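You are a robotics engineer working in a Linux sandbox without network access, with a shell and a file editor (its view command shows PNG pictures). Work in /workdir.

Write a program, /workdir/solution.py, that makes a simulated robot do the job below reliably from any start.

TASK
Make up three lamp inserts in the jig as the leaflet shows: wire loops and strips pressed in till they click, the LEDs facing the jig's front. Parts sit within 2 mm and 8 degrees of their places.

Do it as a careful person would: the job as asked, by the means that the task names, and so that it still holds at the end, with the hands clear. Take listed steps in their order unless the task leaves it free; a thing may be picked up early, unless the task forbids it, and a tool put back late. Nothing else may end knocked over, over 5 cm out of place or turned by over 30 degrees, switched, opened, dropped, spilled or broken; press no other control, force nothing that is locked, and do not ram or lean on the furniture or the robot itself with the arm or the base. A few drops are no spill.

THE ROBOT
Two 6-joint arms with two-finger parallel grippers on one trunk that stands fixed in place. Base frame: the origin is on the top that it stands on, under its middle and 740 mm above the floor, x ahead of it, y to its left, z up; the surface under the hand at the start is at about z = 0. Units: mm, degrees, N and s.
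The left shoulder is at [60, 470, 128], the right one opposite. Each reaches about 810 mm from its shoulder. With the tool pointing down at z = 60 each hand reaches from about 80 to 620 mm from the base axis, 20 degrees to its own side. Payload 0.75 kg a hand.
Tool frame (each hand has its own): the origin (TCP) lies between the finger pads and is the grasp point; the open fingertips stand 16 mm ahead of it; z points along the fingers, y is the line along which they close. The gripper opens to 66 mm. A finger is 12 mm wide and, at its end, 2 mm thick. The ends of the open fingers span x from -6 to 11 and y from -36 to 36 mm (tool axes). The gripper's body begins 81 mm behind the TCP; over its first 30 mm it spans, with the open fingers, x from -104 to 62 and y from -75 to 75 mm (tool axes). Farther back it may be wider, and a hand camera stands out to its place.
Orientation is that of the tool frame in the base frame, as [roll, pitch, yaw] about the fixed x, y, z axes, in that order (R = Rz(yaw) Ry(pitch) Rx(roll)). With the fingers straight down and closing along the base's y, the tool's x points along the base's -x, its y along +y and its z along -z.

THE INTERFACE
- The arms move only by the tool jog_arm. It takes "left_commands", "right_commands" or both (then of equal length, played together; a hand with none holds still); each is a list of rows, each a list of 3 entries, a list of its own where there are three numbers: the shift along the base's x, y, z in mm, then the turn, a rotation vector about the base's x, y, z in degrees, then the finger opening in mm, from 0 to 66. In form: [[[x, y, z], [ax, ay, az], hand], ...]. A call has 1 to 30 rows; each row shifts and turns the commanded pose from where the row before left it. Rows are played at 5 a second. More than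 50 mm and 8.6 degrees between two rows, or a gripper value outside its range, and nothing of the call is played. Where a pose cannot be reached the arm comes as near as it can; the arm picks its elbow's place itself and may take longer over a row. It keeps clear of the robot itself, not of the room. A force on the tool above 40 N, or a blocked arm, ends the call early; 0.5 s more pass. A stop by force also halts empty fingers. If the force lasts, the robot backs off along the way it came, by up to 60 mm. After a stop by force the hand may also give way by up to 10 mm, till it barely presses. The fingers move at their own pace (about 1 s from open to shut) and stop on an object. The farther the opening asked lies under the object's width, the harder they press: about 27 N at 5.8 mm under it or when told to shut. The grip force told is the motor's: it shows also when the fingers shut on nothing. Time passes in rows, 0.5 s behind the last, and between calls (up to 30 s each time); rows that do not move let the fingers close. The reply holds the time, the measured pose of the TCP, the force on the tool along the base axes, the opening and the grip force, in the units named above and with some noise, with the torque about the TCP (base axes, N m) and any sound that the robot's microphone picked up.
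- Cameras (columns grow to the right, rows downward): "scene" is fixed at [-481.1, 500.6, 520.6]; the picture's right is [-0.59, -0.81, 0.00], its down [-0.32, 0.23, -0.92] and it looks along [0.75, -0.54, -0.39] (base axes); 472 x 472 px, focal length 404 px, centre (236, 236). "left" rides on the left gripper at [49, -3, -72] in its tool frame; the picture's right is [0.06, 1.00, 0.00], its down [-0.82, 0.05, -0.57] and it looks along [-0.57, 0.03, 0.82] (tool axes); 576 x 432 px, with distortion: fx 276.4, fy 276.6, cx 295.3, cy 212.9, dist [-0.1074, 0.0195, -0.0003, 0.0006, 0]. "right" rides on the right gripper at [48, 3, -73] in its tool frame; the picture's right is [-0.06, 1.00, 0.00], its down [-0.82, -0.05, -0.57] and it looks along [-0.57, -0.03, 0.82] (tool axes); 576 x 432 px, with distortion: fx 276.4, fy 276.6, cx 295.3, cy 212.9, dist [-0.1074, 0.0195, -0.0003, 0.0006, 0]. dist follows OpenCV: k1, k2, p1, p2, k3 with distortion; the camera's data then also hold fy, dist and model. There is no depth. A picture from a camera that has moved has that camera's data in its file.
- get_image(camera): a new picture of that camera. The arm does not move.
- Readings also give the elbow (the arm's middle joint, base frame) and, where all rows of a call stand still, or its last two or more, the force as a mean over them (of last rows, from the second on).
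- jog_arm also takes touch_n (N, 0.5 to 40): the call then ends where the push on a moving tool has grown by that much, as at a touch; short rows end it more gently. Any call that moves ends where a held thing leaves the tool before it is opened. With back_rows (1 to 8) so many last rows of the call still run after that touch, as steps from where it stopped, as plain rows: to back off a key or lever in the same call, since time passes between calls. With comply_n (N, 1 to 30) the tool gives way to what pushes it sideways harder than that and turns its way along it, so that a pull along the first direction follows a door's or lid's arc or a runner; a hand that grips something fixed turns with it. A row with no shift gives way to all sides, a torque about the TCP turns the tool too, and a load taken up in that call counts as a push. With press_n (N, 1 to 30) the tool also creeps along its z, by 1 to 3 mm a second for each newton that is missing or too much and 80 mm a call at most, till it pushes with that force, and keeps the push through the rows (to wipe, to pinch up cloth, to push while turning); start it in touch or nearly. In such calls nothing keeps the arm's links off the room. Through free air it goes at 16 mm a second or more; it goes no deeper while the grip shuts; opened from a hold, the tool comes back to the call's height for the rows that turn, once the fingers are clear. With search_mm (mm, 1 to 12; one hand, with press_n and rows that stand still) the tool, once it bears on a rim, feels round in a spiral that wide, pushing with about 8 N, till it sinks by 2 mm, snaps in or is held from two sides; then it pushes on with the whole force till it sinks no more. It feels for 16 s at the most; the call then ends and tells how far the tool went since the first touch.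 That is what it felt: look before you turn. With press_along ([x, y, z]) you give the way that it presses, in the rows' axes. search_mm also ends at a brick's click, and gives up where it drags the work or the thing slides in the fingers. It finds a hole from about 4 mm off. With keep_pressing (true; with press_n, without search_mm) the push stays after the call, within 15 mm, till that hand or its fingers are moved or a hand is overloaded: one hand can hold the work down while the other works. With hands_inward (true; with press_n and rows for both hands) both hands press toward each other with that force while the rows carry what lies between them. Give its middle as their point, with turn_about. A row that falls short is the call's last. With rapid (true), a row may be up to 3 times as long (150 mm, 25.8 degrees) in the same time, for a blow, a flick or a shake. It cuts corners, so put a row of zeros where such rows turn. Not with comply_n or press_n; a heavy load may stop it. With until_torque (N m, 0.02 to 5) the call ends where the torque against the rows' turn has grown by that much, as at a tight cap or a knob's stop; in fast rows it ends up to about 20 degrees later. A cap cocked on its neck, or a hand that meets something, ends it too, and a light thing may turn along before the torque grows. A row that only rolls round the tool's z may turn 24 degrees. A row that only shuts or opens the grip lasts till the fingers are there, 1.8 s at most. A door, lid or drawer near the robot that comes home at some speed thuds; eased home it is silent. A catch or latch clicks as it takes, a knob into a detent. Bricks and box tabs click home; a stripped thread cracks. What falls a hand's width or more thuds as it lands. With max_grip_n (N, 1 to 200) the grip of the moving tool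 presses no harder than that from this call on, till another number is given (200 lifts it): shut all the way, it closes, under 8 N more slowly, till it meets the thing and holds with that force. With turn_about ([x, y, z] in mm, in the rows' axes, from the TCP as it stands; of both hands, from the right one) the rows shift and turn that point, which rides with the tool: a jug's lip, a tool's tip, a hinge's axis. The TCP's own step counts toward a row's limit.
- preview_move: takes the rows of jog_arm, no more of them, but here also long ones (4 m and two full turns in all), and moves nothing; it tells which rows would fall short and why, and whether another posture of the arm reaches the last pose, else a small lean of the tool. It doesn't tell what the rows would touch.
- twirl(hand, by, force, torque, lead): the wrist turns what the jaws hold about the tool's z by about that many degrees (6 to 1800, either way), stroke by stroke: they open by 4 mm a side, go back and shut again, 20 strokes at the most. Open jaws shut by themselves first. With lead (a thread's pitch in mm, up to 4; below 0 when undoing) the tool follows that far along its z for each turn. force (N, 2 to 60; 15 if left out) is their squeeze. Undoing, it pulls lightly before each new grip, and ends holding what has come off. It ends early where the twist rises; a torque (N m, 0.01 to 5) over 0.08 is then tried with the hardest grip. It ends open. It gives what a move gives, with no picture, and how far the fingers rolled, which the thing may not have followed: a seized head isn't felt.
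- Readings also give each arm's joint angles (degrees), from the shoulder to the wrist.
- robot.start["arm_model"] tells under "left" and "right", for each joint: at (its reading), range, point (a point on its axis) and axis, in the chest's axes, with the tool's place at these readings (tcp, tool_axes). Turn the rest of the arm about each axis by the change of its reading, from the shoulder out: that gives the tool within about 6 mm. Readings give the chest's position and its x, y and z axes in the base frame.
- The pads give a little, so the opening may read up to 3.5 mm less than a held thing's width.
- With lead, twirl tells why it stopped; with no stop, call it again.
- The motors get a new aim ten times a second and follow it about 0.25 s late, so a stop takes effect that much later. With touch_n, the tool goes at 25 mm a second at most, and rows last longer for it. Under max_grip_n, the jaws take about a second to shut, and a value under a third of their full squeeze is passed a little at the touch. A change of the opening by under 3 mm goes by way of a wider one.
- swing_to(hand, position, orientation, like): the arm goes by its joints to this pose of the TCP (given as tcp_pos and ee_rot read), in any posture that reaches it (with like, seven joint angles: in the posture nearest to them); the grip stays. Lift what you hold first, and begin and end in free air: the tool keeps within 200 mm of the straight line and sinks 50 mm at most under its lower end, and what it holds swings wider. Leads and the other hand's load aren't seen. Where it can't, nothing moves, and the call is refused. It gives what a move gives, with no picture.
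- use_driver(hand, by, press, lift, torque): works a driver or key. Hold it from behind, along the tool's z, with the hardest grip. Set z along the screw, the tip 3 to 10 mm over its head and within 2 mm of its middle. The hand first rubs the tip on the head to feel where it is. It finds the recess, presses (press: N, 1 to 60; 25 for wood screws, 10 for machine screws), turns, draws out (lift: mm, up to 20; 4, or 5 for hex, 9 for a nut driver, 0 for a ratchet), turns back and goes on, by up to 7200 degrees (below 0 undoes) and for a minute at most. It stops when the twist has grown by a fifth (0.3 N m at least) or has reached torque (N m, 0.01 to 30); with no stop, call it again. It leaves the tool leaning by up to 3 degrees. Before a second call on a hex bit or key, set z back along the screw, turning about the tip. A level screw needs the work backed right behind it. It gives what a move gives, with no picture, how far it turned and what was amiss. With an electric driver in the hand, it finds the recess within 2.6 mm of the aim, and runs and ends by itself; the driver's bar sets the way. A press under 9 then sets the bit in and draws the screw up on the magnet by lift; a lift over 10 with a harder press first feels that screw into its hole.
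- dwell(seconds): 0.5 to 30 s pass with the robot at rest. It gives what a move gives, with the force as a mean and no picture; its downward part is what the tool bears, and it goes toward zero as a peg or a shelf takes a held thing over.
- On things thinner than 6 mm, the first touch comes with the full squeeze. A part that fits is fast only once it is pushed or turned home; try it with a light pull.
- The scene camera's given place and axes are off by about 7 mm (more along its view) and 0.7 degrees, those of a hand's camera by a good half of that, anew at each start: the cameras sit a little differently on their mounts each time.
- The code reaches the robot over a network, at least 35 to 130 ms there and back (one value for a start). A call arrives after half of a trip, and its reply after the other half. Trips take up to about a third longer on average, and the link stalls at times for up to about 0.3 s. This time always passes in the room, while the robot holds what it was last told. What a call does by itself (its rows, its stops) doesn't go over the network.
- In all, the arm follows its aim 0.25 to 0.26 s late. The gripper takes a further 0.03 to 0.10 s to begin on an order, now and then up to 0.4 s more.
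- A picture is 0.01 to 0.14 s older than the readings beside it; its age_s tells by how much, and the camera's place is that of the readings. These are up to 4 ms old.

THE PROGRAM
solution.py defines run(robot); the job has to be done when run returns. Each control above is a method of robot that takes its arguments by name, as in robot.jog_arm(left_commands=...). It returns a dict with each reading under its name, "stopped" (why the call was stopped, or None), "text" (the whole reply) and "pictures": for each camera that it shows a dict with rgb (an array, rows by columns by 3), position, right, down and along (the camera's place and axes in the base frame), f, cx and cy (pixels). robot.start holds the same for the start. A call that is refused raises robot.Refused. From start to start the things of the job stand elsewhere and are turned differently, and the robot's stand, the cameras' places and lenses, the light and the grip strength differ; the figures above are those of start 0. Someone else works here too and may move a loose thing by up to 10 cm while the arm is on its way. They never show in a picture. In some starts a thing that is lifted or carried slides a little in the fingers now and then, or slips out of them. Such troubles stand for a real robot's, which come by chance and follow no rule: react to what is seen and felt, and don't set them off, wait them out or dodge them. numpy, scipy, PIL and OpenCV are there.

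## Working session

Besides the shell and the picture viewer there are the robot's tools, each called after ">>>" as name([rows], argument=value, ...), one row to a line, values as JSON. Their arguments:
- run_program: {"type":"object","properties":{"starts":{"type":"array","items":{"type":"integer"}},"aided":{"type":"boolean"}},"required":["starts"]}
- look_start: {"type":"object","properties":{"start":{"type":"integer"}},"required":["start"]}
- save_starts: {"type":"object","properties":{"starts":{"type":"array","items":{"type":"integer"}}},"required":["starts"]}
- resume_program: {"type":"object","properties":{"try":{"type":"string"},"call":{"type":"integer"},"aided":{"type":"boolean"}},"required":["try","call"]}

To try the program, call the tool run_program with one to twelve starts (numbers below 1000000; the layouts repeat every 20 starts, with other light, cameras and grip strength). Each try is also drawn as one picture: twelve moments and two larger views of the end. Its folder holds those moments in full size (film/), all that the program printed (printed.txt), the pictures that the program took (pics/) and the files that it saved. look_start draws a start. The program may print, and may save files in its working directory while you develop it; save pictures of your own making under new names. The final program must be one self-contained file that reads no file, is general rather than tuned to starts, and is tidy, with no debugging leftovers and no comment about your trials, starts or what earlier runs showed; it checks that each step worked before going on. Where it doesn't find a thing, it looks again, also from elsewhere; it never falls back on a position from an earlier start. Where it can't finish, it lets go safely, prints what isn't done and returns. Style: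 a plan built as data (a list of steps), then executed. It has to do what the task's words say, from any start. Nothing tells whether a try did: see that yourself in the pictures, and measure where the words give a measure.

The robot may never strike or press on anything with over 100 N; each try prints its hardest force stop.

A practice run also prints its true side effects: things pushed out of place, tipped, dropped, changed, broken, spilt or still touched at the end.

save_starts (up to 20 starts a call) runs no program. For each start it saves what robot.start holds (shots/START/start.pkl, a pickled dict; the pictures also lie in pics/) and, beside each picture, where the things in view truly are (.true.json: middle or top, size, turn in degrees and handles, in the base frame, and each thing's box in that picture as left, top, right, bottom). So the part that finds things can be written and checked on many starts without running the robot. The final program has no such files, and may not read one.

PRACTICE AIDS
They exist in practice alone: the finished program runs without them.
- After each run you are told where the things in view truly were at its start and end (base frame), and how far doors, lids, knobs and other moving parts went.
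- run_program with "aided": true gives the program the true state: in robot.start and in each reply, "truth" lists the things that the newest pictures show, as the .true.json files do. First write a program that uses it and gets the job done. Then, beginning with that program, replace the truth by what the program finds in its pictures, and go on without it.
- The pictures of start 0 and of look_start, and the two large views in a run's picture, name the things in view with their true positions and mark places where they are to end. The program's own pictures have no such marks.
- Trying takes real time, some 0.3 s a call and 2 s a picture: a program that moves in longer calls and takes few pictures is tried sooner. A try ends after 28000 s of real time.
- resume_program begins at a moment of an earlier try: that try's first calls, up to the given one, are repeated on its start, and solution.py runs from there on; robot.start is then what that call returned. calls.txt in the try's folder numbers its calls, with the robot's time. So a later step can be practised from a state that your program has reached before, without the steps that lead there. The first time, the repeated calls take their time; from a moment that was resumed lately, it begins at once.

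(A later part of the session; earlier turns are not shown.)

```bash
cd /workdir && cat src/c_vision.py src/d_kinematics.py
```

```text
# ---------------------------------------------------------------- vision: draw a model, match it to a picture

class View:
    """A picture with the lens distortion taken out. `read` is the camera's pose as the robot tells it."""

    def __init__(self, shot):
        rgb = np.sqrt(np.asarray(shot["rgb"], np.float32) / 255)
        margin = 40 if "dist" in shot else 0
        self.f, self.centre = float(shot["f"]), np.array([shot["cx"], shot["cy"]], float) + margin
        lens = np.array([[self.f, 0, shot["cx"]], [0, shot.get("fy", self.f), shot["cy"]], [0, 0, 1]])
        ideal = np.array([[self.f, 0, self.centre[0]], [0, self.f, self.centre[1]], [0, 0, 1]])
        height, width = rgb.shape[:2]
        self.size = np.array([width, height]) + 2 * margin
        u, v = cv2.initUndistortRectifyMap(lens, np.array(shot.get("dist", np.zeros(5)), float), None, ideal,
                                           tuple(int(n) for n in self.size), cv2.CV_32FC1)
        self.image = cv2.remap(rgb, u, v, cv2.INTER_CUBIC, borderMode=cv2.BORDER_REPLICATE)
        self.usable = (u > 1) & (v > 1) & (u < width - 2) & (v < height - 2)
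        axes = np.array([shot["right"], shot["down"], shot["along"]], float).T
        self.read = pose(shot["position"], Rotation.from_matrix(axes).as_matrix())

    def pixels(self, points):
        """Where points given in the camera's frame show."""
        points = np.asarray(points, float)
        return points[..., :2] / np.maximum(points[..., 2:], 1.0) * self.f + self.centre

    def rays(self, pixels):
        plane = (np.asarray(pixels, float) - self.centre) / self.f
        return np.concatenate([plane, np.ones_like(plane[..., :1])], -1)

    def on_level(self, camera, pixels, height):
        """The points at that height which show at these pixels, for a camera at that pose."""
        rays = self.rays(pixels) @ camera[:3, :3].T
        return camera[:3, 3] + rays * (height - camera[2, 3]) / np.minimum(rays[..., 2:], -1e-3)


def rasterise(quads, focal, centre, width, height):
    """The number of the nearest quad at each pixel (-1 for none), and the inverse of its depth."""
    normals = np.cross(quads[:, 2] - quads[:, 0], quads[:, 3] - quads[:, 1])
    offsets = np.einsum("ij,ij->i", normals, quads[:, 0])
    shown = np.flatnonzero((offsets < -1e-6) & (quads[..., 2].min(1) > 5))
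    corners = quads[shown, :, :2] / quads[shown, :, 2:] * focal + centre
    planes = normals[shown] / offsets[shown, None]

    def runs(first, last):
        counts = np.maximum(last - first, 0)
        owner = np.repeat(np.arange(len(counts)), counts)
        return owner, np.arange(counts.sum()) + np.repeat(first - np.cumsum(counts) + counts, counts)

    def whole(values, limit):
        return np.clip(np.ceil(values), 0, limit).astype(int)

    face, row = runs(whole(corners[..., 1].min(1), height), whole(corners[..., 1].max(1), height))
    start, end = corners[face], np.roll(corners, -1, 1)[face]
    above, below = start[..., 1] - row[:, None], end[..., 1] - row[:, None]
    crosses = (above <= 0) != (below <= 0)
    column = start[..., 0] + (end[..., 0] - start[..., 0]) * above / np.where(crosses, above - below, 1)
    span, column = runs(whole(np.where(crosses, column, 1e6).min(1), width),
                        whole(np.where(crosses, column, -1e6).max(1), width))
    slope = planes[face, 0] / focal
    base = planes[face, 1] * (row - centre[1]) / focal + planes[face, 2] - slope * centre[0]
    keys = ((slope[span] * column + base[span]) * 1e9).astype(np.int64) * 4096 + (shown[face] + 1)[span]
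    buffer = np.zeros(width * height, np.int64)
    np.maximum.at(buffer, (row * width)[span] + column, keys)
    buffer = buffer.reshape(height, width)
    return (buffer & 4095) - 1, (buffer >> 12) * 1e-9


def band_pass(stack, blur):
    """Keeps the edges of a stack of pictures, and drops their grain and their smooth shading."""
    fine = cv2.GaussianBlur(stack, (0, 0), blur)
    return (fine - cv2.GaussianBlur(fine, (0, 0), 2.2)).reshape(stack.shape)


class Window:
    """A part of a view, scaled down by `shrink`, in which models are drawn and compared with the picture."""
    FINE = 3

    def __init__(self, view, points, shrink=1.0, margin=9):
        pixels = view.pixels(points)
        low = np.clip(np.floor(pixels.min(0) - margin * shrink), 0, view.size).astype(int)
        high = np.clip(np.ceil(pixels.max(0) + margin * shrink), 0, view.size).astype(int)
        self.width, self.height = (int(n) for n in (high - low) // shrink)
        self.empty = min(self.width, self.height) < 12
        if self.empty:
            return
        self.f, self.centre = view.f / shrink, (view.centre - low) / shrink
        part = np.s_[low[1]:high[1], low[0]:high[0]]
        image, usable = view.image[part], view.usable[part].astype(np.float32)
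        if shrink > 1:
            scale, size = np.eye(2, 3) / shrink, (self.width, self.height)
            image = cv2.warpAffine(cv2.GaussianBlur(image, (0, 0), 0.4 * shrink), scale, size)
            usable = cv2.warpAffine(usable, scale, size)
        self.image = np.ascontiguousarray(image)
        self.edges = band_pass(self.image, 0.6)
        self.usable = cv2.erode(usable, np.ones((5, 5), np.uint8)) > 0.99
        self.blur = float(np.hypot(0.7, 0.9 / shrink))

    def draw(self, bodies):
        """Draws (shape, pose in the camera's frame) pairs: each patch's share of each pixel, and what is in front."""
        quads = np.concatenate([apply(at, shape.quads) for shape, at in bodies])
        firsts = np.cumsum([1] + [len(shape.colours) for shape, _ in bodies])
        patch = np.concatenate([[0]] + [shape.patch + first for (shape, _), first in zip(bodies, firsts)])
        owner = np.concatenate([[-1]] + [np.full(len(shape.patch), n) for n, (shape, _) in enumerate(bodies)])
        colours = np.concatenate([[WOOD]] + [shape.colours for shape, _ in bodies])
        fine, width, height = self.FINE, self.width, self.height
        quad, nearness = rasterise(quads, self.f * fine, self.centre * fine + (fine - 1) / 2, width * fine, height * fine)
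        drawn = patch[quad + 1]
        seen = np.bincount(drawn.ravel(), minlength=len(colours)) > 0
        index = (np.cumsum(seen) - 1)[drawn]
        cell = (np.arange(height * fine) // fine * width)[:, None] + np.arange(width * fine) // fine
        count = int(seen.sum())
        shares = np.bincount((cell * count + index).ravel(), minlength=height * width * count)
        shares = shares.reshape(height, width, count).astype(np.float32) / fine ** 2
        front = cv2.dilate(np.floor(nearness * 1e6) * 64 + owner[quad + 1] + 1, np.ones((2 * fine + 1,) * 2, np.uint8))
        front = front[fine // 2::fine, fine // 2::fine].astype(np.int64)
        return shares, np.sqrt(colours[seen] / 255.0), (front & 63) - 1, (front >> 6) * 1e-6

    def explain(self, shares, colours, weights):
        """Finds the colour of each patch, near its nominal one, that explains the picture's edges best."""
        used = weights > 0
        root = np.sqrt(weights[used])[:, None]
        basis = band_pass(shares, self.blur)[used]
        weighted, target = basis * root, self.edges[used] * root
        nominal = (shares[used] @ colours).mean(0)
        colours = colours * self.image[used].mean(0) / nominal
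        normal = (weighted.T @ weighted).astype(float)
        stiff = np.diag(0.03 * np.diag(normal) + 0.05)
        colours = np.linalg.solve(normal + stiff, weighted.T @ target + stiff @ colours).astype(np.float32)
        return colours, self.edges[used] - basis @ colours

    def motion(self, picture, nearness, mine, at):
        """How the drawn picture's edges change with the six parts of a twist of the body at that pose."""
        row, column = np.nonzero(mine)
        rays = np.stack([(column - self.centre[0]) / self.f, (row - self.centre[1]) / self.f, np.ones(len(row))], 1)
        near = np.maximum(nearness[mine], 1e-4)[:, None]
        lever = rays / near - at[:3, 3]
        moves = np.concatenate([np.broadcast_to(at[:3, :3].T, (len(row), 3, 3)),
                                np.cross(at[:3, :3].T, lever[:, None]) * np.radians(1)], 1)
        flow = (moves[..., :2] - rays[:, None, :2] * moves[..., 2:]) * (near * self.f)[:, None]
        down, right = np.gradient(picture, axis=(0, 1))
        change = np.zeros((self.height, self.width, 3, 6), np.float32)
        change[mine] = -(right[mine][..., None] * flow[:, None, :, 0] + down[mine][..., None] * flow[:, None, :, 1])
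        return band_pass(change.reshape(self.height, self.width, 18), self.blur).reshape(change.shape)


class Match:
    """A body's pose in the camera's frame, its information matrix, and the share of the edges that it explains."""

    def __init__(self, at, information=None, score=0.0, area=0.0):
        self.at, self.score, self.area = at, score, area
        self.information = np.zeros((6, 6)) if information is None else information


def match(view, shape, guess, doubt, shrinks=(2.0, 1.0), around=(), start=None, rounds=7):
    """Fits the pose of a shape to a view, from coarse to fine.

    `doubt` is the covariance of the guess, as a twist in the shape's frame. `around` lists other
    (shape, pose) pairs, which are drawn where they are.
    """
    at, prior, found = guess if start is None else start, np.linalg.inv(doubt), Match(guess)
    for shrink in shrinks:
        window = Window(view, apply(at, shape.corners), shrink)
        if window.empty:
            return Match(guess)
        for _ in range(rounds):
            shares, colours, owner, nearness = window.draw([(shape, at), *around])
            mine = owner == 0
            used = (cv2.dilate(mine.astype(np.uint8), np.ones((5, 5), np.uint8)) > 0) & window.usable
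            if used.sum() < 30:
                return Match(guess)
            weights = used.astype(np.float32)
            _, misfit = window.explain(shares, colours, weights)
            misfit = np.square(misfit).sum(1)
            scale = 2.0 * np.mean(misfit) + 1e-6
            weights[used] = 1 / (1 + misfit / scale)
            colours, misfit = window.explain(shares, colours, weights)
            jacobian = window.motion(shares @ colours, nearness, mine, at)[used].reshape(-1, 6).astype(float)
            weighted = jacobian * np.repeat(weights[used], 3)[:, None] / (scale * 12)
            information = weighted.T @ jacobian
            step = np.linalg.solve(information + prior, weighted.T @ misfit.ravel() - prior @ twist_of(inv(guess) @ at))
            at = at @ nudge(step * 1.25)
            score = 1 - np.square(misfit).sum() / np.square(window.edges[used]).sum()
            found = Match(at, information, float(score), float(used.sum() * shrink ** 2))
            if step @ (information + prior) @ step < 0.3:
                break
    return found


def slide(view, shape, guess, reach, shrink=2.0, around=()):
    """Slides the drawn shape over the picture by up to `reach` pixels. Gives the best pose and its correlation."""
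    window = Window(view, apply(guess, shape.corners), shrink, 6 + reach / shrink)
    if window.empty:
        return guess, -1.0
    shares, colours, owner, _ = window.draw([(shape, guess), *around])
    mine = cv2.dilate((owner == 0).astype(np.uint8), np.ones((3, 3), np.uint8))
    if mine.sum() < 20:
        return guess, -1.0
    left, top, width, height = cv2.boundingRect(mine)
    part = np.s_[top:top + height, left:left + width]
    mask = np.repeat(mine[part][..., None], 3, 2).astype(np.float32)
    pattern = band_pass((shares @ colours).astype(np.float32), 1.0)[part] * mask
    steps = int(reach / shrink)
    picture = band_pass(window.image, 0.9) * window.usable[..., None]
    picture = np.pad(picture, ((steps, steps), (steps, steps), (0, 0)))
    picture = picture[top:top + height + 2 * steps, left:left + width + 2 * steps]
    energy = np.maximum(cv2.matchTemplate(picture * picture, mask, cv2.TM_CCORR), 0)
    power = float(np.square(pattern).sum())
    agreement = cv2.matchTemplate(picture, pattern, cv2.TM_CCORR) / np.sqrt((energy + 0.03 * power) * power + 1e-9)
    _, best, _, where = cv2.minMaxLoc(agreement)
    middle = apply(guess, shape.corners.mean(0))
    moved = view.rays(view.pixels(middle) + (np.array(where) - steps) * shrink) * middle[2]
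    return pose(moved - middle) @ guess, best


def fit_fingers(views, opening, guess):
    """The tool's pose in the camera's frame, from the outline of the dark fingers against changing backgrounds."""
    view, (points, directions) = views[0], finger_edges(opening)
    light = np.max([np.square(each.image.mean(2)) for each in views], 0)
    twist = np.zeros(6)
    for reach in (30, 14, 6, 3):
        pixels = view.pixels(apply(guess @ nudge(twist), points))
        along = view.pixels(apply(guess @ nudge(twist), points + 0.1 * directions)) - pixels
        outward = along[:, ::-1] * [-1, 1] / np.linalg.norm(along, axis=1, keepdims=True)
        steps = np.arange(-reach, reach + 0.1, 0.25)
        lines = (pixels[:, None] + outward[:, None] * steps[:, None]).astype(np.float32)
        profiles = cv2.remap(light, lines[..., 0], lines[..., 1], cv2.INTER_LINEAR, borderMode=cv2.BORDER_REPLICATE)
        rise = cv2.GaussianBlur(np.gradient(profiles, axis=1), (0, 0), 4, sigmaY=0.01)
        edge, weights = lines[np.arange(len(lines)), rise.argmax(1)], np.clip(rise.max(1) / 0.005, 0, 1) * 6 / reach

        def misfit(trial):
            off = ((view.pixels(apply(guess @ nudge(trial), points)) - edge) * outward).sum(1)
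            return np.r_[off * weights, trial / (3, 3, 3, 0.6, 0.6, 0.6)]

        result = least_squares(misfit, twist, loss="cauchy")
        twist = result.x
    return guess @ nudge(twist) if np.percentile(np.abs(result.fun), 70) < 1 else None


# ---------------------------------------------------------------- the arms' geometry

SHOULDER = {"left": np.array([60.0, 470.0, 128.0]), "right": np.array([60.0, -470.0, 128.0])}
ELBOW, FOREARM, HAND = np.array([59.55, 0.0, 300.0]), 300.0, 199.74
LOWEST, HIGHEST = np.array([-150, -95, 24, -165, 12, -168.0]), np.array([150, 66, 168, 165, 122, 168.0])


def about(axis, degrees):
    """Turns about one axis (0, 1 or 2) by an array of angles."""
    angle, first, second = np.radians(degrees), (axis + 1) % 3, (axis + 2) % 3
    result = np.zeros(np.shape(angle) + (4, 4))
    result[..., axis, axis] = result[..., 3, 3] = 1
    result[..., first, first] = result[..., second, second] = np.cos(angle)
    result[..., second, first], result[..., first, second] = np.sin(angle), -np.sin(angle)
    return result


def links(side, joints):
    """The frames of the six links, the last one at the TCP, for one posture or an array of them."""
    frame, frames = pose(SHOULDER[side]), []
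    for n, (step, axis) in enumerate(zip((0 * Z, 0 * Z, ELBOW, FOREARM * Z, 0 * Z, HAND * Z), (2, 1, 1, 2, 1, 2))):
        frame = frame @ pose(step) @ about(axis, np.asarray(joints)[..., n])
        frames.append(frame)
    return frames


def forward(side, joints):
    return links(side, joints)[-1]


def inverse(side, tool):
    """The joint angles, elbow up and wrist bent down, for one tool pose or an array of them."""
    wrist = tool[..., :3, 3] - HAND * tool[..., :3, 2] - SHOULDER[side]
    upper, crook = norm(ELBOW), np.arctan2(ELBOW[0], ELBOW[2])
    bend = np.arccos(np.clip((np.square(wrist).sum(-1) - upper ** 2 - FOREARM ** 2) / (2 * upper * FOREARM), -1, 1))
    lift = np.arctan2(np.hypot(wrist[..., 0], wrist[..., 1]), wrist[..., 2])
    lift = lift - np.arctan2(FOREARM * np.sin(bend), upper + FOREARM * np.cos(bend))
    arm = np.degrees([np.arctan2(wrist[..., 1], wrist[..., 0]), lift - crook, bend + crook])
    rest = np.swapaxes(about(2, arm[0]) @ about(1, arm[1] + arm[2]), -1, -2)[..., :3, :3] @ tool[..., :3, :3]
    hand = np.degrees([np.arctan2(rest[..., 1, 2], rest[..., 0, 2]), np.arccos(np.clip(rest[..., 2, 2], -1, 1)),
                       np.arctan2(rest[..., 2, 1], -rest[..., 2, 0])])
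    return np.moveaxis(np.concatenate([arm, hand]), 0, -1)


def jacobian(side, joints, point=(0, 0, 0)):
    """The shift (mm) and turn (degrees) of a point of the tool, along the base's axes, for one degree of each joint."""
    frames = links(side, joints)
    axes = np.array([frame[:3, axis] for frame, axis in zip(frames, (2, 1, 1, 2, 1, 2))])
    levers = apply(frames[-1], point) - np.array([frame[:3, 3] for frame in frames])
    return np.hstack([np.radians(np.cross(axes, levers)), axes]).T


def in_range(joints):
    """How far, in degrees, the joints are from the ends of the range that plans may use."""
    return np.minimum(joints - LOWEST, HIGHEST - joints).min(-1)
```

```bash
cd /workdir && cat src/e_room.py src/f_belief.py src/g_arm.py
```

```text
# ---------------------------------------------------------------- room to move

def box(x0, x1, y0, y1, z0, z1):
    """A box is the pose of its middle, with its half sizes in the last row."""
    result = pose(((x0 + x1) / 2, (y0 + y1) / 2, (z0 + z1) / 2))
    result[3, :3] = (x1 - x0) / 2, (y1 - y0) / 2, (z1 - z0) / 2
    return result


def placed(at, boxes):
    """Boxes as they stand when their frame is at that pose, or at each of an array of poses."""
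    boxes = np.reshape(boxes, (-1, 4, 4))
    frames = boxes.copy()
    frames[:, 3, :3] = 0
    result = at[..., None, :, :] @ frames
    result[..., 3, :3] = boxes[:, 3, :3]
    return result


def gaps(first, second):
    """The widest gap along any separating axis between each box of one array and its partner in the other."""
    back = np.swapaxes(first[:, :3, :3], 1, 2)
    r, t = back @ second[:, :3, :3], back @ (second[:, :3, 3:] - first[:, :3, 3:])
    size, a, b = np.abs(r), first[:, 3, :3, None], second[:, 3:, :3]
    faces = np.maximum((np.abs(t) - a - (size * b).sum(2, keepdims=True)).max((1, 2)),
                       (np.abs((r * t).sum(1)) - b[:, 0] - (size * a).sum(1)).max(1))
    i, j = [1, 2, 0], [2, 0, 1]
    edges = (np.abs(t[:, j] * r[:, i] - t[:, i] * r[:, j]) - a[:, i] * size[:, j] - a[:, j] * size[:, i]
             - b[..., i] * size[..., j] - b[..., j] * size[..., i])
    sines = np.sqrt(np.maximum(1 - r * r, 1e-4))
    return np.maximum(faces, np.where(sines > 0.05, edges / sines, -np.inf).max((1, 2)))


def nearest(first, second, limit):
    """The least gap, up to a limit, between two sets of boxes, for each of several scenes."""
    def span(boxes):
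        return (np.abs(boxes[..., :3, :3]) * boxes[..., 3:, :3]).sum(-1)

    apart = np.abs(first[:, :, None, :3, 3] - second[:, None, :, :3, 3]) - span(first)[:, :, None] - span(second)[:, None]
    scene, one, other = np.nonzero(apart.max(-1) < limit)
    result = np.full(len(first), float(limit))
    np.minimum.at(result, scene, gaps(first[scene, one], second[scene % len(second), other]))
    return result


def hand_boxes(opening):
    half = opening / 2
    return [box(-24, 24, -40, 40, -130, -100), box(-28, 28, -75, 75, -102, -78), box(-106, -24, -26, 26, -142, -78),
            box(24, 64, -14, 14, -100, -60), box(-22, 30, -half - 24, half + 24, -78, -45),
            box(-17, 20, -half - 18, half + 18, -45, -22), box(-12, 15, -half - 12, half + 12, -22, -4),
            box(-6, 10, -half - 6, half + 6, -4, 8)]


ARM_BOXES = {1: [box(-22, 22, -24, 24, 110, 270), box(-22, 88, -50, 50, 262, 326)],
             2: [box(-24, 24, -50, 50, -25, 60), box(-16, 16, -24, 24, 60, 150), box(-19, 19, -42, 42, 150, 200)],
             3: [box(-22, 22, -38, 38, -100, 20)],
             4: [box(-36, 24, -32, 32, 0, 70)]}
ROBOT_BOXES = np.concatenate(
    [[box(-48, 48, -48, 48, 0, 70)], placed(pose((0, 0, 95), turn(Y * -18.5)), box(-30, 30, -30, 30, -40, 900))]
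    + [placed(flat(x, y, 0, yaw), [box(-102, 102, -43, 43, 0, 14), box(-68, 68, -30, 30, 0, 90), box(-48, 48, -25, 25, 0, 175)])
       for x, y, _ in SHOULDER.values() for yaw in (0, 45, 90, 135)]
    + [placed(flat(x, y), box(-300, -90, -80, 80, 0, 75)) for x, y, _ in SHOULDER.values()])
SWEEP = np.array([9.0, 9.0, 8.0, 5.0, 6.0, 4.0])


def between(path, step=12.0):
    """Postures along a path of joint angles, so close that no point of the arm goes much over a step between two."""
    path = np.asarray(path, float)
    gone = np.r_[0, np.cumsum(np.linalg.norm(np.diff(path, axis=0) * SWEEP, axis=1) + 1e-9)]
    marks = np.union1d(gone, np.arange(0, gone[-1], step))
    return np.stack([np.interp(marks, gone, angles) for angles in path.T], 1)


class Room:
    """The obstacles to one arm with a given opening and load."""
    AMPLE = 30.0

    def __init__(self, side, obstacles, opening, load=()):
        self.side, self.obstacles, self.hand = side, np.asarray(obstacles)[None], [*hand_boxes(opening), *load]

    def clearance(self, postures):
        """The least gap in each posture; below zero where the arm collides or a joint leaves its range."""
        postures = np.reshape(postures, (-1, 6))
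        frames = links(self.side, postures)
        arm = np.concatenate([placed(frames[n], boxes) for n, boxes in ARM_BOXES.items()], 1)
        hand = placed(frames[5], self.hand)
        room = nearest(np.concatenate([arm, hand], 1), self.obstacles, self.AMPLE)
        own = nearest(hand[:, 1:], arm[:, :-1], 15.0) * self.AMPLE / 15.0
        return np.where(in_range(postures) < 0, -1.0, np.minimum(room, own))

    def route(self, start, goal):
        """A path of postures with as much clearance as can be found, or None."""
        ends, chance = np.array([start, goal]), np.random.default_rng(0)
        at_ends = self.clearance(ends)
        for wanted, gain, tries in ((24, 0.12, 150), (14, 0.04, 400), (7, 0.0, 1500)):
            def free(postures):
                away = np.linalg.norm((postures[:, None] - ends) * SWEEP, axis=2)
                return self.clearance(postures) >= np.minimum((at_ends - 2 + gain * away).min(1), wanted)

            path = grow(start, goal, free, chance, tries)
            if path is not None:
                return shorten(path, free, chance)
        return None


def grow(start, goal, free, chance, tries):
    """Grows a random tree from each end until they meet."""
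    def extend(tree, target, reach):
        postures, parents = tree
        nearest_one = int(np.argmin(np.linalg.norm((np.array(postures) - target) * SWEEP, axis=1)))
        line = between([postures[nearest_one], target])[1:]
        good = int(np.cumprod(free(line[:reach])).sum())
        if good:
            postures.append(line[good - 1])
            parents.append(nearest_one)
        return good == len(line), good > 0

    def back(tree):
        node, path = len(tree[0]) - 1, []
        while node >= 0:
            path.append(tree[0][node])
            node = tree[1][node]
        return path

    if free(between([start, goal])).all():
        return [start, goal]
    trees = [([start], [-1]), ([goal], [-1])]
    for attempt in range(tries):
        mine, other = trees[attempt % 2], trees[1 - attempt % 2]
        middle = mine[0][chance.integers(len(mine[0]))] if attempt % 4 < 2 else start + (goal - start) * chance.random()
        target = np.clip(middle + chance.normal(size=6) * (20, 25, 25, 25, 25, 35), LOWEST, HIGHEST)
        if extend(mine, target, 20)[1] and extend(other, mine[0][-1], None)[0]:
            return back(trees[0])[::-1] + back(trees[1])[1:]
    return None


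def shorten(path, free, chance):
    """Cuts corners of a path, in all joints or in some."""
    for attempt in range(60):
        path = between(path, 60.0)
        first, last = np.sort(chance.choice(len(path), 2, replace=False))
        part = path[first:last + 1]
        line = np.linspace(part[0], part[-1], len(part))
        cut = line[[0, -1]] if attempt % 2 else np.where(chance.random(6) < 0.5, line, part)
        if free(between(cut)).all():
            path = np.concatenate([path[:first], cut, path[last + 1:]])
        bends = np.linalg.norm(np.diff(np.diff(path, axis=0) / (1e-9 + np.linalg.norm(
            np.diff(path, axis=0), axis=1, keepdims=True)), axis=0), axis=1)
        path = path[np.r_[True, bends > 1e-3, True]]
    return path


# ---------------------------------------------------------------- what is known of the arms and the things

class Belief:
    """A Kalman filter over corrections to the joint readings, the cameras' mounts and the poses of things."""

    def __init__(self):
        self.mean, self.doubt = np.zeros(0), np.zeros((0, 0))

    def add(self, sigmas):
        count = len(sigmas)
        self.mean, self.doubt = np.pad(self.mean, (0, count)), np.pad(self.doubt, (0, count))
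        index = np.arange(len(self.mean) - count, len(self.mean))
        self.loosen(index, sigmas)
        return index

    def loosen(self, index, sigmas):
        self.doubt[index, index] += np.square(sigmas)

    def relation(self, first, second):
        """The pose of the second frame in the first, and how it changes with each correction."""
        at, slopes = inv(first.at) @ second.at, np.zeros((6, len(self.mean)))
        for n in np.setxor1d(first.depends, second.depends):
            self.mean[n] += 0.01
            slopes[:, n] = twist_of(inv(at) @ inv(first.at) @ second.at) / 0.01
            self.mean[n] -= 0.01
        return at, slopes

    def expect(self, first, second):
        """The pose of the second frame in the first, and its covariance."""
        at, slopes = self.relation(first, second)
        return at, slopes @ self.doubt @ slopes.T

    def learn(self, first, second, measured, noise, gate=45.0):
        """Takes in a measured pose of the second frame in the first, unless it is too much of a surprise."""
        before = self.mean.copy()
        for _ in range(3):
            at, slopes = self.relation(first, second)
            surprise = twist_of(inv(at) @ measured) + slopes @ (self.mean - before)
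            weight = np.linalg.inv(slopes @ self.doubt @ slopes.T + noise)
            gain = self.doubt @ slopes.T @ weight
            self.mean = before + gain @ surprise
        if surprise @ weight @ surprise > gate:
            self.mean = before
            return False
        self.doubt = self.doubt - gain @ slopes @ self.doubt
        self.doubt = (self.doubt + self.doubt.T) / 2
        return True


class Frame:
    """An uncertain pose in the frame of a parent, or in the base frame."""

    def __init__(self, belief, local, sigmas, parent=None):
        self.belief = belief
        self.put(local, sigmas, parent)

    def put(self, local, sigmas, parent=None):
        self.nominal, self.index, self.parent = local, self.belief.add(sigmas), parent

    @property
    def local(self):
        return self.nominal @ nudge(self.belief.mean[self.index])

    @property
    def at(self):
        return self.local if self.parent is None else self.parent.at @ self.local

    @property
    def depends(self):
        return self.index if self.parent is None else np.r_[self.parent.depends, self.index]


# ---------------------------------------------------------------- moving an arm

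SIGNS = {"left": np.array([-1, 1, 1, -1, 1, -1]), "right": np.ones(6)}
SCATTER = np.array([0.08, 0.06, 0.06, 0.12, 0.12, 0.08])
STIFFNESS = np.array([0.75, 4.6, 3.96, 0.175, 0.65, 0.18])
WIDE, TIP = 66.0, np.array([3.65, 0.0, 16.0])
# tolerances for the place (mm) and the turn (degrees) of a point of the tool, along the base's axes
FINE, FAIR, ROUGH = np.array([(0.4, 0.4, 1.0, 1.5, 1.5, 1.0), (0.8, 0.8, 0.9, 1.5, 1.5, 1.2), (1.5, 1.5, 2.0, 2.0, 2.0, 2.0)])
JOINT_SETS = np.array(list(itertools.product((0, 1), repeat=6)))[1:]


class Trouble(Exception):
    """A step didn't go as it should."""


def tool_in(reply, side):
    return pose(reply[side + "_tcp_pos"], Rotation.from_euler("xyz", reply[side + "_ee_rot"], degrees=True).as_matrix())


def joints_in(reply, side):
    """The joint angles that agree best with the told angles and the told pose, which are both rounded."""
    told = np.delete(reply[side + "_joint angles"], 2) * SIGNS[side]
    tool, rough, weights = tool_in(reply, side), forward(side, told), np.repeat([20.0, 15.0], 3)
    effect = jacobian(side, told) * weights[:, None]
    off = np.r_[tool[:3, 3] - rough[:3, 3], turn_of(tool[:3, :3] @ rough[:3, :3].T)] * weights
    return told + np.linalg.solve(effect.T @ effect + 900 * np.eye(6), effect.T @ off)


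class Posture:
    """An arm at one moment. `read` holds the joint angles that the motors tell, `joints` those taken for true."""

    def __init__(self, belief, side, depends, read):
        self.belief, self.side, self.depends = belief, side, depends
        self.note(read)

    def note(self, read):
        self.read, self.levers = read, jacobian(self.side, read)[2]

    def offsets(self, levers):
        constant, sag = self.belief.mean[self.depends].reshape(2, 6)
        return constant + sag * levers

    def as_read(self, joints):
        return joints - self.offsets(jacobian(self.side, joints)[2])

    @property
    def joints(self):
        return self.read + self.offsets(self.levers)

    @property
    def at(self):
        return forward(self.side, self.joints)


class Arm(Posture):
    """One arm. Friction makes each joint trail its aim by up to `play` degrees; `slack` is how far it trails now."""

    def __init__(self, robot, belief, side):
        super().__init__(belief, side, belief.add([1.2] * 6 + [0, 0.03, 0.04, 0.08, 0.08, 0]), joints_in(robot.start, side))
        self.robot, self.opening, self.slack, self.heard = robot, WIDE, np.zeros(6), []
        self.take(robot.start)
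        self.aim = self.last_look = self.read
        mount = inv(tool_in(robot.start, side)) @ View(robot.start["pictures"][side]).read
        self.camera = Frame(belief, mount, (3, 3, 3, 0.4, 0.4, 0.4), self)

    @property
    def play(self):
        return np.array([0.2, 0.08 * abs(self.levers[1]), 0.46, 0.15, 0.11, 0.17])

    def take(self, reply):
        self.reply = reply
        self.note(joints_in(reply, self.side))
        self.width, self.squeeze = reply[self.side + "_gripper_width"], reply[self.side + "_finger_force"]
        self.heard += [line for line in reply["text"].lower().splitlines() if "sound" in line]
        if reply["stopped"]:
            self.aim, self.slack = self.read, np.zeros(6)
            raise Trouble(f"the {self.side} arm was stopped: {reply['stopped']}")

    def swing(self, aim):
        """Gives the joints these aims exactly, which rows of poses can't do."""
        tool, before, sent, play = forward(self.side, aim), self.read, aim - self.aim, self.play
        angles = Rotation.from_matrix(tool[:3, :3]).as_euler("xyz", degrees=True)
        self.take(self.robot.swing_to(hand=self.side, position=tool[:3, 3].tolist(), orientation=angles.tolist(),
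                                      like=np.insert(aim * SIGNS[self.side], 2, 0).tolist()))
        moved = self.read - before
        slack = np.clip(self.slack + sent - moved, -play, play)
        self.aim, self.slack = aim, np.where(moved * sent > 0.03, (slack + np.sign(moved) * play) / 2, slack)

    def send(self, aims, **options):
        """Plays one row for each of these joint aims."""
        for first in range(0, len(aims), 30):
            part = np.array([self.aim, *aims[first:first + 30]])
            tools = forward(self.side, part)
            rows = [[(b[:3, 3] - a[:3, 3]).tolist(), turn_of(b[:3, :3] @ a[:3, :3].T).tolist(), float(self.opening)]
                    for a, b in zip(tools, tools[1:])]
            self.take(self.robot.jog_arm(**{self.side + "_commands": rows}, **options))
            for step in np.diff(part, axis=0):
                self.slack = np.clip(self.slack + step, -self.play, self.play)
            self.aim = part[-1]

    def follow(self, path, pace=1.0):
        """Goes along a path of true joint angles that begins where the arm is, starting and ending gently."""
        path = between(path, 3.0)
        shift = np.linspace(self.aim - self.slack - path[0],
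                            self.aim - self.slack - self.read + self.as_read(path[-1]) - path[-1], len(path))
        slack, play, aims = self.slack, self.play, [self.aim]
        for step, target in zip(np.diff(path, axis=0), (path + shift)[1:]):
            slack = np.clip(slack + 6 * step, -play, play)
            aims.append(target + slack)
        tools = forward(self.side, np.array(aims))
        shifts = np.linalg.norm(np.diff(tools[:, :3, 3], axis=0), axis=1)
        turns = np.linalg.norm(np.diff(tools[:, :3, :3], axis=0), axis=(1, 2)) * np.degrees(1) / np.sqrt(2)
        gone = np.r_[0, np.cumsum(np.maximum(shifts / 44, turns / 8) / pace + 1e-9)]
        speeds = np.ones(0)
        while speeds.sum() < gone[-1]:
            count = np.arange(1, len(speeds) + 2)
            speeds = np.minimum(1, 0.35 * np.minimum(count, count[::-1]))
        marks = np.cumsum(speeds) * gone[-1] / speeds.sum()
        self.send(np.stack([np.interp(marks, gone, angles) for angles in np.transpose(aims)], 1))

    def glide(self, tool, pace=0.4):
        """Goes straight to a pose of the tool."""
        here = self.at
        shift, spin = tool[:3, 3] - here[:3, 3], turn_of(tool[:3, :3] @ here[:3, :3].T)
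        tools = [pose(here[:3, 3] + shift * share, turn(spin * share) @ here[:3, :3]) for share in np.linspace(0, 1, 9)]
        path = inverse(self.side, np.array(tools))
        if in_range(path).min() < -4 or np.abs(np.diff(path, axis=0)).max() > 25:
            raise Trouble(f"the {self.side} arm can't go straight on")
        self.follow(path, pace)

    def error(self, tool, point):
        here = self.at
        return np.r_[apply(tool, point) - apply(here, point), turn_of(tool[:3, :3] @ here[:3, :3].T)]

    def advance(self, steps):
        """Turns the joints by these small angles, first taking up the slack of those that have to move."""
        before = self.read
        self.swing(self.aim + steps + (np.sign(steps) * self.play - self.slack) * (steps != 0))
        DEBUG(2, "      dq", steps, "got", self.read - before, self.reply["time_s"])

    def step(self, tool, point, tolerance):
        """One short move toward a pose. Each joint that moves adds scatter, the more so if it reverses, so few do."""
        effect = jacobian(self.side, self.joints, point) / tolerance[:, None]
        wanted, effects = self.error(tool, point) / tolerance, effect * JOINT_SETS[:, None]
        steps = np.linalg.solve(effects.transpose(0, 2, 1) @ effects + 0.05 * np.eye(6), (wanted @ effects)[..., None])[..., 0]
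        scatter = (SCATTER + 0.12 * np.abs(np.sign(steps) * self.play - self.slack)) * JOINT_SETS * np.linalg.norm(effect, axis=0)
        DEBUG(2, "    step", wanted * tolerance)
        self.advance(steps[np.argmin(np.square(steps @ effect.T - wanted).sum(1) + 0.6 * np.square(scatter).sum(1))])

    def shoulder_turn(self, joints, point, height):
        """The turn of the shoulder alone that raises a point of the tool by that much."""
        return np.eye(6)[1] * height / jacobian(self.side, joints, point)[2, 1]

    def settle(self, tool, point, tolerance, tries=8):
        """Brings a point of the tool to where it is in that pose. Tells how many tolerances it is still off."""
        while (off := np.abs(self.error(tool, point) / tolerance).max()) > 1 and tries:
            self.step(tool, point, tolerance)
            tries -= 1
        DEBUG(2, "   settled", self.error(tool, point), tries)
        return off

    def bearing(self, force, point):
        """How far the aims must lead the joints for a point of the tool to push with that force."""
        return np.degrees(force @ jacobian(self.side, self.joints, point)[:3]) / 1000 / STIFFNESS

    def set_opening(self, opening, **options):
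        self.opening = opening
        self.send([self.aim], **options)

    def photo(self):
        return Photo(self, self.robot.get_image(camera=self.side)["pictures"][self.side])


class Photo(View):
    """A view from the camera of an arm at rest. Its pose follows what is learnt about the arm later on."""

    def __init__(self, arm, shot):
        super().__init__(shot)
        self.arm, self.width, self.inside = arm, arm.width, self.usable
        self.posture, self.depends = Posture(arm.belief, arm.side, arm.depends, arm.read), arm.camera.depends
        self.hide_fingers()

    @property
    def at(self):
        return self.posture.at @ self.arm.camera.local

    def hide_fingers(self):
        quads = apply(inv(self.arm.camera.local), finger_shape(self.width).quads)
        fingers = rasterise(quads, self.f, self.centre, *self.size)[0] >= 0
        self.usable = self.inside & (cv2.dilate(fingers.astype(np.uint8), np.ones((3, 3), np.uint8)) == 0)

    @cached_property
    def features(self):
        """Maps of how much bluer than the table a pixel is, and whether it is pale or of the table's colour."""
        logs = np.log(np.maximum(cv2.GaussianBlur(self.image, (0, 0), 1.0), 0.02))
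        sample = logs[::4, ::4][self.usable[::4, ::4]]
        tint = sample[:, 2] - sample[:, 0]
        red, green, blue = np.moveaxis(logs - np.median(sample[tint <= np.percentile(tint, 25)], 0), -1, 0)
        tint = blue - red

        def ramp(values, none, full):
            return np.clip((values - none) / (full - none), 0, 1)

        maps = {"blue": ramp(tint, 0, 0.6), "wood": ramp(tint, 0.18, 0.1) * ramp(red, -0.6, -0.45),
                "pale": ramp(tint, 0.08, 0.24) * ramp(green - (red + blue) / 2, -0.13, -0.07) * ramp(blue, 0.05, 0.3)}
        return {name: np.where(self.usable, values, np.nan).astype(np.float32) for name, values in maps.items()}
```

```bash
cd /workdir && cat src/h_things.py src/i_bench.py
```

```text
# ---------------------------------------------------------------- the things of the job, and how to find them

CELL = 4.0
GRID = np.stack(np.meshgrid(np.arange(-160, 860, CELL), np.arange(-640, 880, CELL), [0.0], indexing="ij"), -1)[:, :, 0]
STANDING = (25, 25, 0.2, 0.1, 0.1, 6)


class Kind:
    """A shape, the boxes to keep clear of, and pairs of points at which a feature is high and low."""

    def __init__(self, name, shape, boxes, feature=None, probes=(), height=0.0):
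        self.name, self.shape, self.boxes = name, shape, np.reshape(boxes, (-1, 4, 4))
        self.feature, self.probes, self.height = feature, np.array(probes, float), height


def rim_probes(high, low, z, count):
    return np.stack([circle(high, z, count)[1:], circle(low, z, count)[1:]], 1)


def around_seats(seats, probes):
    return np.concatenate([apply(seat, probes) for seat in seats])


def leaflet_probes():
    def on_face(up, y):
        return 0.454 * up, y, 0.891 * up

    foot = [(on_face(9, y), (-8, y, 0)) for y in np.linspace(-195, 195, 9)]
    sides = [(on_face(up, 203 * sign), on_face(up, 218 * sign)) for up in (9, 45, 90, 160, 230, 288) for sign in (1, -1)]
    return foot + sides + [(on_face(288, y), on_face(306, y)) for y in np.linspace(-195, 195, 5)]


RING = Kind("ring", ring_shape(), [])
JIG = Kind("jig", plate_shape(), [box(-52, 44, -140, 140, -12, 7)], "blue",
           around_seats(RINGS, np.concatenate([rim_probes(24.5, 14, 5, 6), rim_probes(24.5, 35, 5, 7)])), BOARD_TOP)
LOOP_RACK = Kind("loop rack", rack_shape((52, 74.7), (3.42, 10.63), (1.1, 8.4), 5.28, LOOP_HOLDERS),
                 [box(-52, 52, -75, 75, -12, 6)], "blue",
                 around_seats(LOOP_HOLDERS, [((0, y / 8, 5), (x, y, 5)) for x, y in ((22, 0), (-22, 0), (0, 26), (0, -26))]), BOARD_TOP)
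STRIP_RACK = Kind("strip rack", rack_shape((24, 84), (4.4, 9.5), (1.6, 6.5), 28.2, STRIP_HOLDERS),
                  [box(-24, 24, -84, 84, -12, 0), box(-5, 5, -68, 68, 0, 29)], "blue",
                  around_seats(STRIP_HOLDERS, [((0, 0, 14), (x, y, 14)) for x, y in ((24, 0), (-24, 0), (0, 29), (0, -29))]), BOARD_TOP)
LEAFLET = Kind("leaflet", leaflet_shape(),
               [*placed(pose(rotation=turn(Y * -63)), box(-5, 302, -218, 218, -70, 6)), box(50, 200, -218, 218, 0, 60)],
               "pale", leaflet_probes())
CAP = Kind("cap", cap_shape(), [box(-21, 25, -19, 19, 0, 4), box(-15, 15, -13, 13, 0, 13), box(-4, 4, -8, 8, 0, 21.5)], "pale",
           np.concatenate([rim_probes(17, 30, 4, 12), rim_probes(8, 34, 4, 5)]))
LOOP = Kind("loop", loop_shape(), [box(-2, 2, -8, 8, 0, 25)])
STRIP = Kind("strip", strip_shape(), [box(-3, 3, -6, 6, 0, 90), box(-7, 7, -11, 11, 90, 292)])


class Thing(Frame):
    def __init__(self, kind, belief, local, sigmas, parent=None):
        super().__init__(belief, local, sigmas, parent)
        self.kind = kind


def layer(photo, feature, height, farthest=750.0):
    """A feature of a photo as it shows on the grid at one height; NaN where it doesn't."""
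    points = apply(inv(photo.at), GRID + Z * height)
    pixels = photo.pixels(points).astype(np.float32)
    pixels[(points[..., 2] < 30) | (np.linalg.norm(points, axis=-1) > farthest)] = -9
    return cv2.remap(photo.features[feature], pixels, None, cv2.INTER_NEAREST, borderValue=np.nan)


def votes(photo, kind, yaws):
    """For each yaw and each place on the grid, the mean contrast between a kind's probes."""
    layers = {z: layer(photo, kind.feature, z + kind.height) for z in np.unique(kind.probes[..., 2])}
    margin = int(np.linalg.norm(kind.probes[..., :2], axis=-1).max() / CELL) + 2
    layers = {z: np.pad(values, margin, constant_values=np.nan) for z, values in layers.items()}
    result = np.zeros((len(yaws), *GRID.shape[:2]), np.float32)
    for total, yaw in zip(result, yaws):
        corners = np.rint(apply(flat(0, 0, 0, yaw), kind.probes)[..., :2] / CELL).astype(int) + margin
        for pair, heights in zip(corners, kind.probes[..., 2]):
            high, low = (layers[z][x:x + GRID.shape[0], y:y + GRID.shape[1]] for (x, y), z in zip(pair, heights))
            total += cv2.patchNaNs(high - low, 0)
    return result / len(kind.probes)


def peaks(scores, yaws, height, count):
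    """The best scores and their poses, no two close together."""
    best, found = scores.max(0), []
    for _ in range(count):
        x, y = np.unravel_index(best.argmax(), best.shape)
        found.append((float(best[x, y]), flat(*GRID[x, y, :2], height, yaws[scores[:, x, y].argmax()])))
        best[max(x - 7, 0):x + 8, max(y - 7, 0):y + 9] = 0
    return found


def covered(boxes, margin):
    """The places on the grid that lie under any of these boxes, if it comes near the table."""
    result = np.zeros(GRID.shape[:2], bool)
    for each in boxes:
        result |= (np.abs((GRID + 5 * Z - each[:3, 3]) @ each[:3, :3]) < each[3, :3] + margin).all(-1)
    return result


def extent(photo, shape, at):
    """How large a shape shows in a photo, in pixels, and the share of it that can be used."""
    points = apply(at, shape.corners[::3])
    pixels = np.rint(photo.pixels(points)).astype(int)
    inside = (points[:, 2] > 20) & (pixels >= 0).all(1) & (pixels < photo.size).all(1)
    if not inside.any():
        return 0.0, 0.0
    span = np.ptp(np.clip(pixels[points[:, 2] > 20], 0, photo.size), axis=0)
    return float(np.sqrt(span.prod())), photo.usable[pixels[inside, 1], pixels[inside, 0]].sum() / len(points)


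def locate(photo, shape, guess, doubt, around=()):
    """Matches a shape to a photo, first sliding it about if the guess is too vague."""
    size, share = extent(photo, shape, guess)
    if share < 0.2:
        return Match(guess)
    fine, start = max(1.0, size / 120), None
    reach = 3 * np.sqrt(np.trace(doubt[:3, :3]) / 2) * photo.f / max(guess[2, 3], 50)
    if reach > 2.5 * fine:
        start, _ = slide(photo, shape, guess, min(reach + 2, 70), fine * (1.6 if size > 60 else 1), around)
    shrinks = (2 * fine, fine) if size > 50 else (fine,)
    return match(photo, shape, guess, 6 * doubt + spread(*[0.4] * 6), shrinks, around, start)


def noise_of(found):
    """The covariance of a match, with what the model's flaws add."""
    far, axes = norm(found.at[:3, 3]), found.at[:3, :3]
    sight = axes.T @ found.at[:3, 3] / far
    flaws = spread(*[0.08 + 0.0007 * far] * 3, *[0.15 + 25 / np.sqrt(found.area + 1)] * 3)
    flaws[:3, :3] += np.outer(sight, sight) * (far * (0.002 + 0.25 / np.sqrt(found.area + 1))) ** 2
    return np.linalg.inv(found.information + np.eye(6) * 1e-4) + flaws


# ---------------------------------------------------------------- the bench as a whole

DOWN = np.diag([-1.0, 1.0, -1.0])
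ALOFT, TABLE = 350.0, box(-2000, 2000, -2000, 2000, -100, 0)
# side, bearing and distance from the shoulder, lean of the tool, and its roll
LOOKOUTS = [("left", -45, 380, 30, 150), ("left", -10, 260, 0, 45), ("left", -50, 320, 0, -45),
            ("right", 60, 330, 10, 0), ("right", 40, 260, 0, 0), ("right", 30, 380, 30, -150),
            ("left", -60, 340, 10, 0), ("left", 0, 260, 30, -150), ("left", -75, 300, 0, -90),
            ("right", 70, 380, 15, -150), ("left", -20, 400, 25, 90), ("left", -40, 260, 0, 120)]
# each fixture, what stands in it, where, and how loosely
FIXTURES = [(JIG, RING, RINGS, (0.2, 0.2, 0.1, 0.1, 0.1, 0.3)), (LOOP_RACK, LOOP, LOOP_HOLDERS, (0.6, 0.6, 0.1, 1.5, 3, 2)),
            (STRIP_RACK, STRIP, STRIP_HOLDERS, (0.4, 0.4, 0.1, 0.8, 0.8, 2))]
NEXT_WORKPLACE = [box(-90, 400, -700, -190, 0, 110), box(110, 400, -700, -230, 0, 280)]
RESTS = {"left": (-10, 260, 0, 0), "right": (15, 260, 0, 0)}


def aloft(side, bearing, distance, lean, roll):
    facing = turn(Z * bearing)
    return pose(SHOULDER[side] * [1, 1, 0] + facing @ (distance, 0, ALOFT), facing @ turn(Y * -lean) @ DOWN @ turn(Z * roll))


class Bench:
    """The two arms and all that is known of the things around them."""

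    def __init__(self, robot):
        self.belief = Belief()
        self.arms = {side: Arm(robot, self.belief, side) for side in SHOULDER}
        self.things, self.photos = [], []
        self.walls = [box(-900, 900, 595, 900, 0, 900)]
        self.unknown = [box(240, 900, -900, 900, 30, 305), box(-900, 900, -900, 900, 30, 100)]

    def all(self, kind):
        return [thing for thing in self.things if thing.kind is kind]

    def add(self, kind, local, sigmas, parent=None):
        self.things.append(Thing(kind, self.belief, local, sigmas, parent))
        return self.things[-1]

    def held(self, arm):
        return next((thing for thing in self.things if thing.parent is arm), None)

    # ---- moving

    def other(self, arm):
        return next(each for each in self.arms.values() if each is not arm)

    def obstacles(self, without=()):
        """The boxes of all that stands still."""
        boxes = [placed(thing.at, thing.kind.boxes) for thing in self.things if thing not in without]
        return np.concatenate([ROBOT_BOXES, self.walls + self.unknown, *boxes])

    def room(self, arm):
        other, held = self.other(arm), self.held(arm)
        frames = links(other.side, other.joints)
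        boxes = [placed(frames[n], parts) for n, parts in {**ARM_BOXES, 5: hand_boxes(other.opening)}.items()]
        load = placed(held.local, held.kind.boxes) if held else ()
        return Room(arm.side, np.concatenate([self.obstacles([held]), [TABLE], *boxes]), arm.opening, load)

    def travel(self, arm, tool, pace=1.0):
        path = self.room(arm).route(arm.joints, inverse(arm.side, tool))
        if path is None:
            raise Trouble(f"the {arm.side} arm has no free way")
        arm.follow(path, pace)

    def rise(self, arm):
        """Takes a hand straight up over all that stands on the bench, leaning it outward as far as that takes."""
        here, across = arm.at, turn(Z * arm.joints[0]) @ Y
        tools = [pose((*here[:2, 3], max(here[2, 3], ALOFT)), turn(-across * lean) @ here[:3, :3]) for lean in range(0, 60, 10)]
        arm.glide(max(tools, key=lambda tool: min(in_range(inverse(arm.side, tool)), 12)), 0.7)

    def look_out(self, side, *lookout):
        self.travel(self.arms[side], aloft(side, *lookout))
        return self.arms[side].photo()

    def park(self, arm):
        self.travel(arm, aloft(arm.side, *RESTS[arm.side]))

    # ---- seeing

    def scenery(self, photo, shape, at, without=()):
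        """The other things that show near a shape, with their poses in the camera's frame."""
        def bounds(points):
            pixels = photo.pixels(points)
            return pixels.min(0), pixels.max(0)

        (low, high), camera, bodies = bounds(apply(at, shape.corners)), inv(photo.at), []
        for thing in self.things:
            if thing not in without and thing.kind is not LEAFLET:
                there = camera @ thing.at
                points = apply(there, thing.kind.shape.corners)
                first, last = bounds(points)
                if points[:, 2].max() > 20 and (first < high + 8).all() and (last > low - 8).all():
                    bodies.append((thing.kind.shape, there))
        return bodies

    def measure(self, photo, thing, least=0.3):
        """Matches a thing where it is expected, and learns from that. Tells whether it was there."""
        guess, doubt = self.belief.expect(photo, thing)
        found = locate(photo, thing.kind.shape, guess, doubt, self.scenery(photo, thing.kind.shape, guess, [thing]))
        good = found.score > least and self.belief.learn(photo, thing, found.at, noise_of(found))
        DEBUG(3, "measure", photo, thing, guess, doubt, found, good)
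        return good

    def look(self, arm, *things):
        """Takes a photo and measures these things in it. Tells for each whether it was there."""
        self.photo = arm.photo()
        self.belief.loosen(arm.depends[:6], 0.03 + 0.02 * np.sqrt(np.abs(arm.read - arm.last_look)))
        arm.last_look = arm.read
        return [self.measure(self.photo, thing) for thing in things]

    def calibrate_mount(self, arm, photos):
        found = fit_fingers(photos, photos[0].width, inv(arm.camera.local))
        if found is None or not self.belief.learn(arm.camera, arm, found, spread(0.3, 0.1, 0.35, 0.15, 0.25, 0.15)):
            raise Trouble(f"the {arm.side} camera doesn't show its fingers")
        for photo in photos:
            photo.hide_fingers()

    def find_fixture(self, kind, parts, seats, sigmas):
        """Looks for a fixture in the photos, and adds it with the parts that stand in it."""
        yaws, whole = np.arange(-40, 41, 4), Shape().join(kind.shape, np.eye(4))
        for seat in seats if parts is RING else ():
            whole.join(parts.shape, seat)

        def seek(photo, guess, doubt):
            return locate(photo, whole, guess, doubt, [(parts.shape, guess @ seat) for seat in seats if parts is not RING])

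        hints = [(score, at, photo) for photo in self.photos for score, at in peaks(votes(photo, kind, yaws), yaws, kind.height, 2)]
        tried = [(score, seek(photo, inv(photo.at) @ at, spread(4, 4, 8, 1.2, 1.2, 2)), at, photo)
                 for score, at, photo in sorted(hints, key=lambda hint: -hint[0])[:4]]
        score, found, at, photo = max(tried, key=lambda each: each[0] * each[1].score)
        DEBUG(1, kind.name, [(round(t[0], 2), round(t[1].score, 2), t[2][:2, 3]) for t in tried])
        if score < 0.2 or found.score < 0.25:
            return
        fixture = self.add(kind, at, STANDING)
        for seat in seats:
            self.add(parts, seat, sigmas, fixture)
        self.belief.learn(photo, fixture, found.at, noise_of(found))
        for other in self.photos:
            if other is not photo and extent(other, whole, inv(other.at) @ fixture.at)[1] > 0.55:
                found = seek(other, *self.belief.expect(other, fixture))
                if found.score > 0.3:
                    self.belief.learn(other, fixture, found.at, noise_of(found))

    def find_leaflet(self):
        yaws = np.arange(-36, 37, 2)
        score, at = peaks(sum(votes(photo, LEAFLET, yaws) for photo in self.photos), yaws, 0, 1)[0]
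        DEBUG(1, "leaflet", score)
        if score > 0.6:
            self.add(LEAFLET, at, STANDING)

    def find_walls(self):
        """Takes all that lies beyond the table's far and left edges for walls."""
        wood = np.array([layer(photo, "wood", 0) for photo in self.photos])
        seen, wooden = (~np.isnan(wood)).sum(0), np.nansum(wood, 0)
        xs, ys = GRID[:, 0, 0], GRID[0, :, 1]

        def edge(places, seen, wooden):
            return places[(wooden > 0.45 * seen) & (wooden > 12)].max(initial=595)

        left = edge(ys, seen[xs > 150][:100].sum(0), wooden[xs > 150][:100].sum(0))
        far = edge(xs, seen[:, (ys > 330) & (ys < left)].sum(1), wooden[:, (ys > 330) & (ys < left)].sum(1))
        self.walls = [box(-900, 1200, left + 4, 1200, 0, 900), box(far + 4, 1200, -1200, 1200, 0, 900)]

    def recognise_cap(self, photo, near, without=()):
        """Matches a cap that stands near a place, whichever way it is turned."""
        camera, reach = inv(photo.at), 9 * photo.f / norm(near - photo.at[:3, 3])
        around = self.scenery(photo, CAP.shape, camera @ pose(near), without)
        shrink = max(1.0, extent(photo, CAP.shape, camera @ pose(near))[0] / 40)
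        slid = [slide(photo, CAP.shape, camera @ flat(*near, yaw), reach, shrink, around) for yaw in range(0, 360, 15)]
        first, second = sorted(slid, key=lambda each: -each[1])[:2]
        guesses = first[0], first[0] @ flat(0, 0, 0, 180), second[0]
        return max((locate(photo, CAP.shape, guess, spread(0.5, 0.5, 0.5, 0.5, 0.5, 4), around) for guess in guesses),
                   key=lambda found: found.score)

    def find_caps(self, photos):
        """Adds the caps on the table that show in these photos and aren't known yet."""
        taken = covered(self.obstacles(), 12)
        hints = [(score, at[:3, 3], photo) for photo in photos for score, at in peaks(votes(photo, CAP, [0]) * ~taken, [0], 0, 4)]
        hints.sort(key=lambda hint: norm(hint[1] - hint[2].at[:3, 3]) / max(hint[0], 0.01))
        for score, near, photo in hints:
            if score > 0.35 and len(self.all(CAP)) < 3 and all(norm(cap.at[:3, 3] - near) > 35 for cap in self.all(CAP)):
                found = self.recognise_cap(photo, near)
                DEBUG(1, "cap", round(score, 2), round(found.score, 2), (photo.at @ found.at)[:3, 3], yaw_of(photo.at @ found.at))
                if found.score > 0.68:
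                    self.belief.learn(photo, self.add(CAP, flat(*near, yaw_of(photo.at @ found.at)), STANDING), found.at, noise_of(found))

    def survey(self):
        """Looks over the bench from one lookout after another, until all that the job needs is found."""
        for arm in self.arms.values():
            arm.swing(arm.read)
        for arm in self.arms.values():
            self.rise(arm)
        for lookout in LOOKOUTS[:6]:
            self.photos.append(self.look_out(*lookout))
        for arm in self.arms.values():
            self.calibrate_mount(arm, [photo for photo in self.photos if photo.arm is arm])
        fresh = self.photos
        for lookout in [*LOOKOUTS[6:], None]:
            for fixture in FIXTURES:
                if not self.all(fixture[0]):
                    self.find_fixture(*fixture)
            if not self.all(LEAFLET):
                self.find_leaflet()
            self.find_walls()
            self.find_caps(fresh)
            if lookout is None or len(self.all(CAP)) == 3 and all(self.all(kind) for kind in (JIG, LOOP_RACK, STRIP_RACK, LEAFLET)):
                break
            fresh = [self.look_out(*lookout)]
            self.photos = self.photos + fresh
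        missing = [kind.name for kind in (JIG, LOOP_RACK, STRIP_RACK, LEAFLET) if not self.all(kind)]
        if missing:
            raise Trouble("not found: " + ", ".join(missing))
        self.unknown = list(placed(self.all(LOOP_RACK)[0].at, NEXT_WORKPLACE))
```

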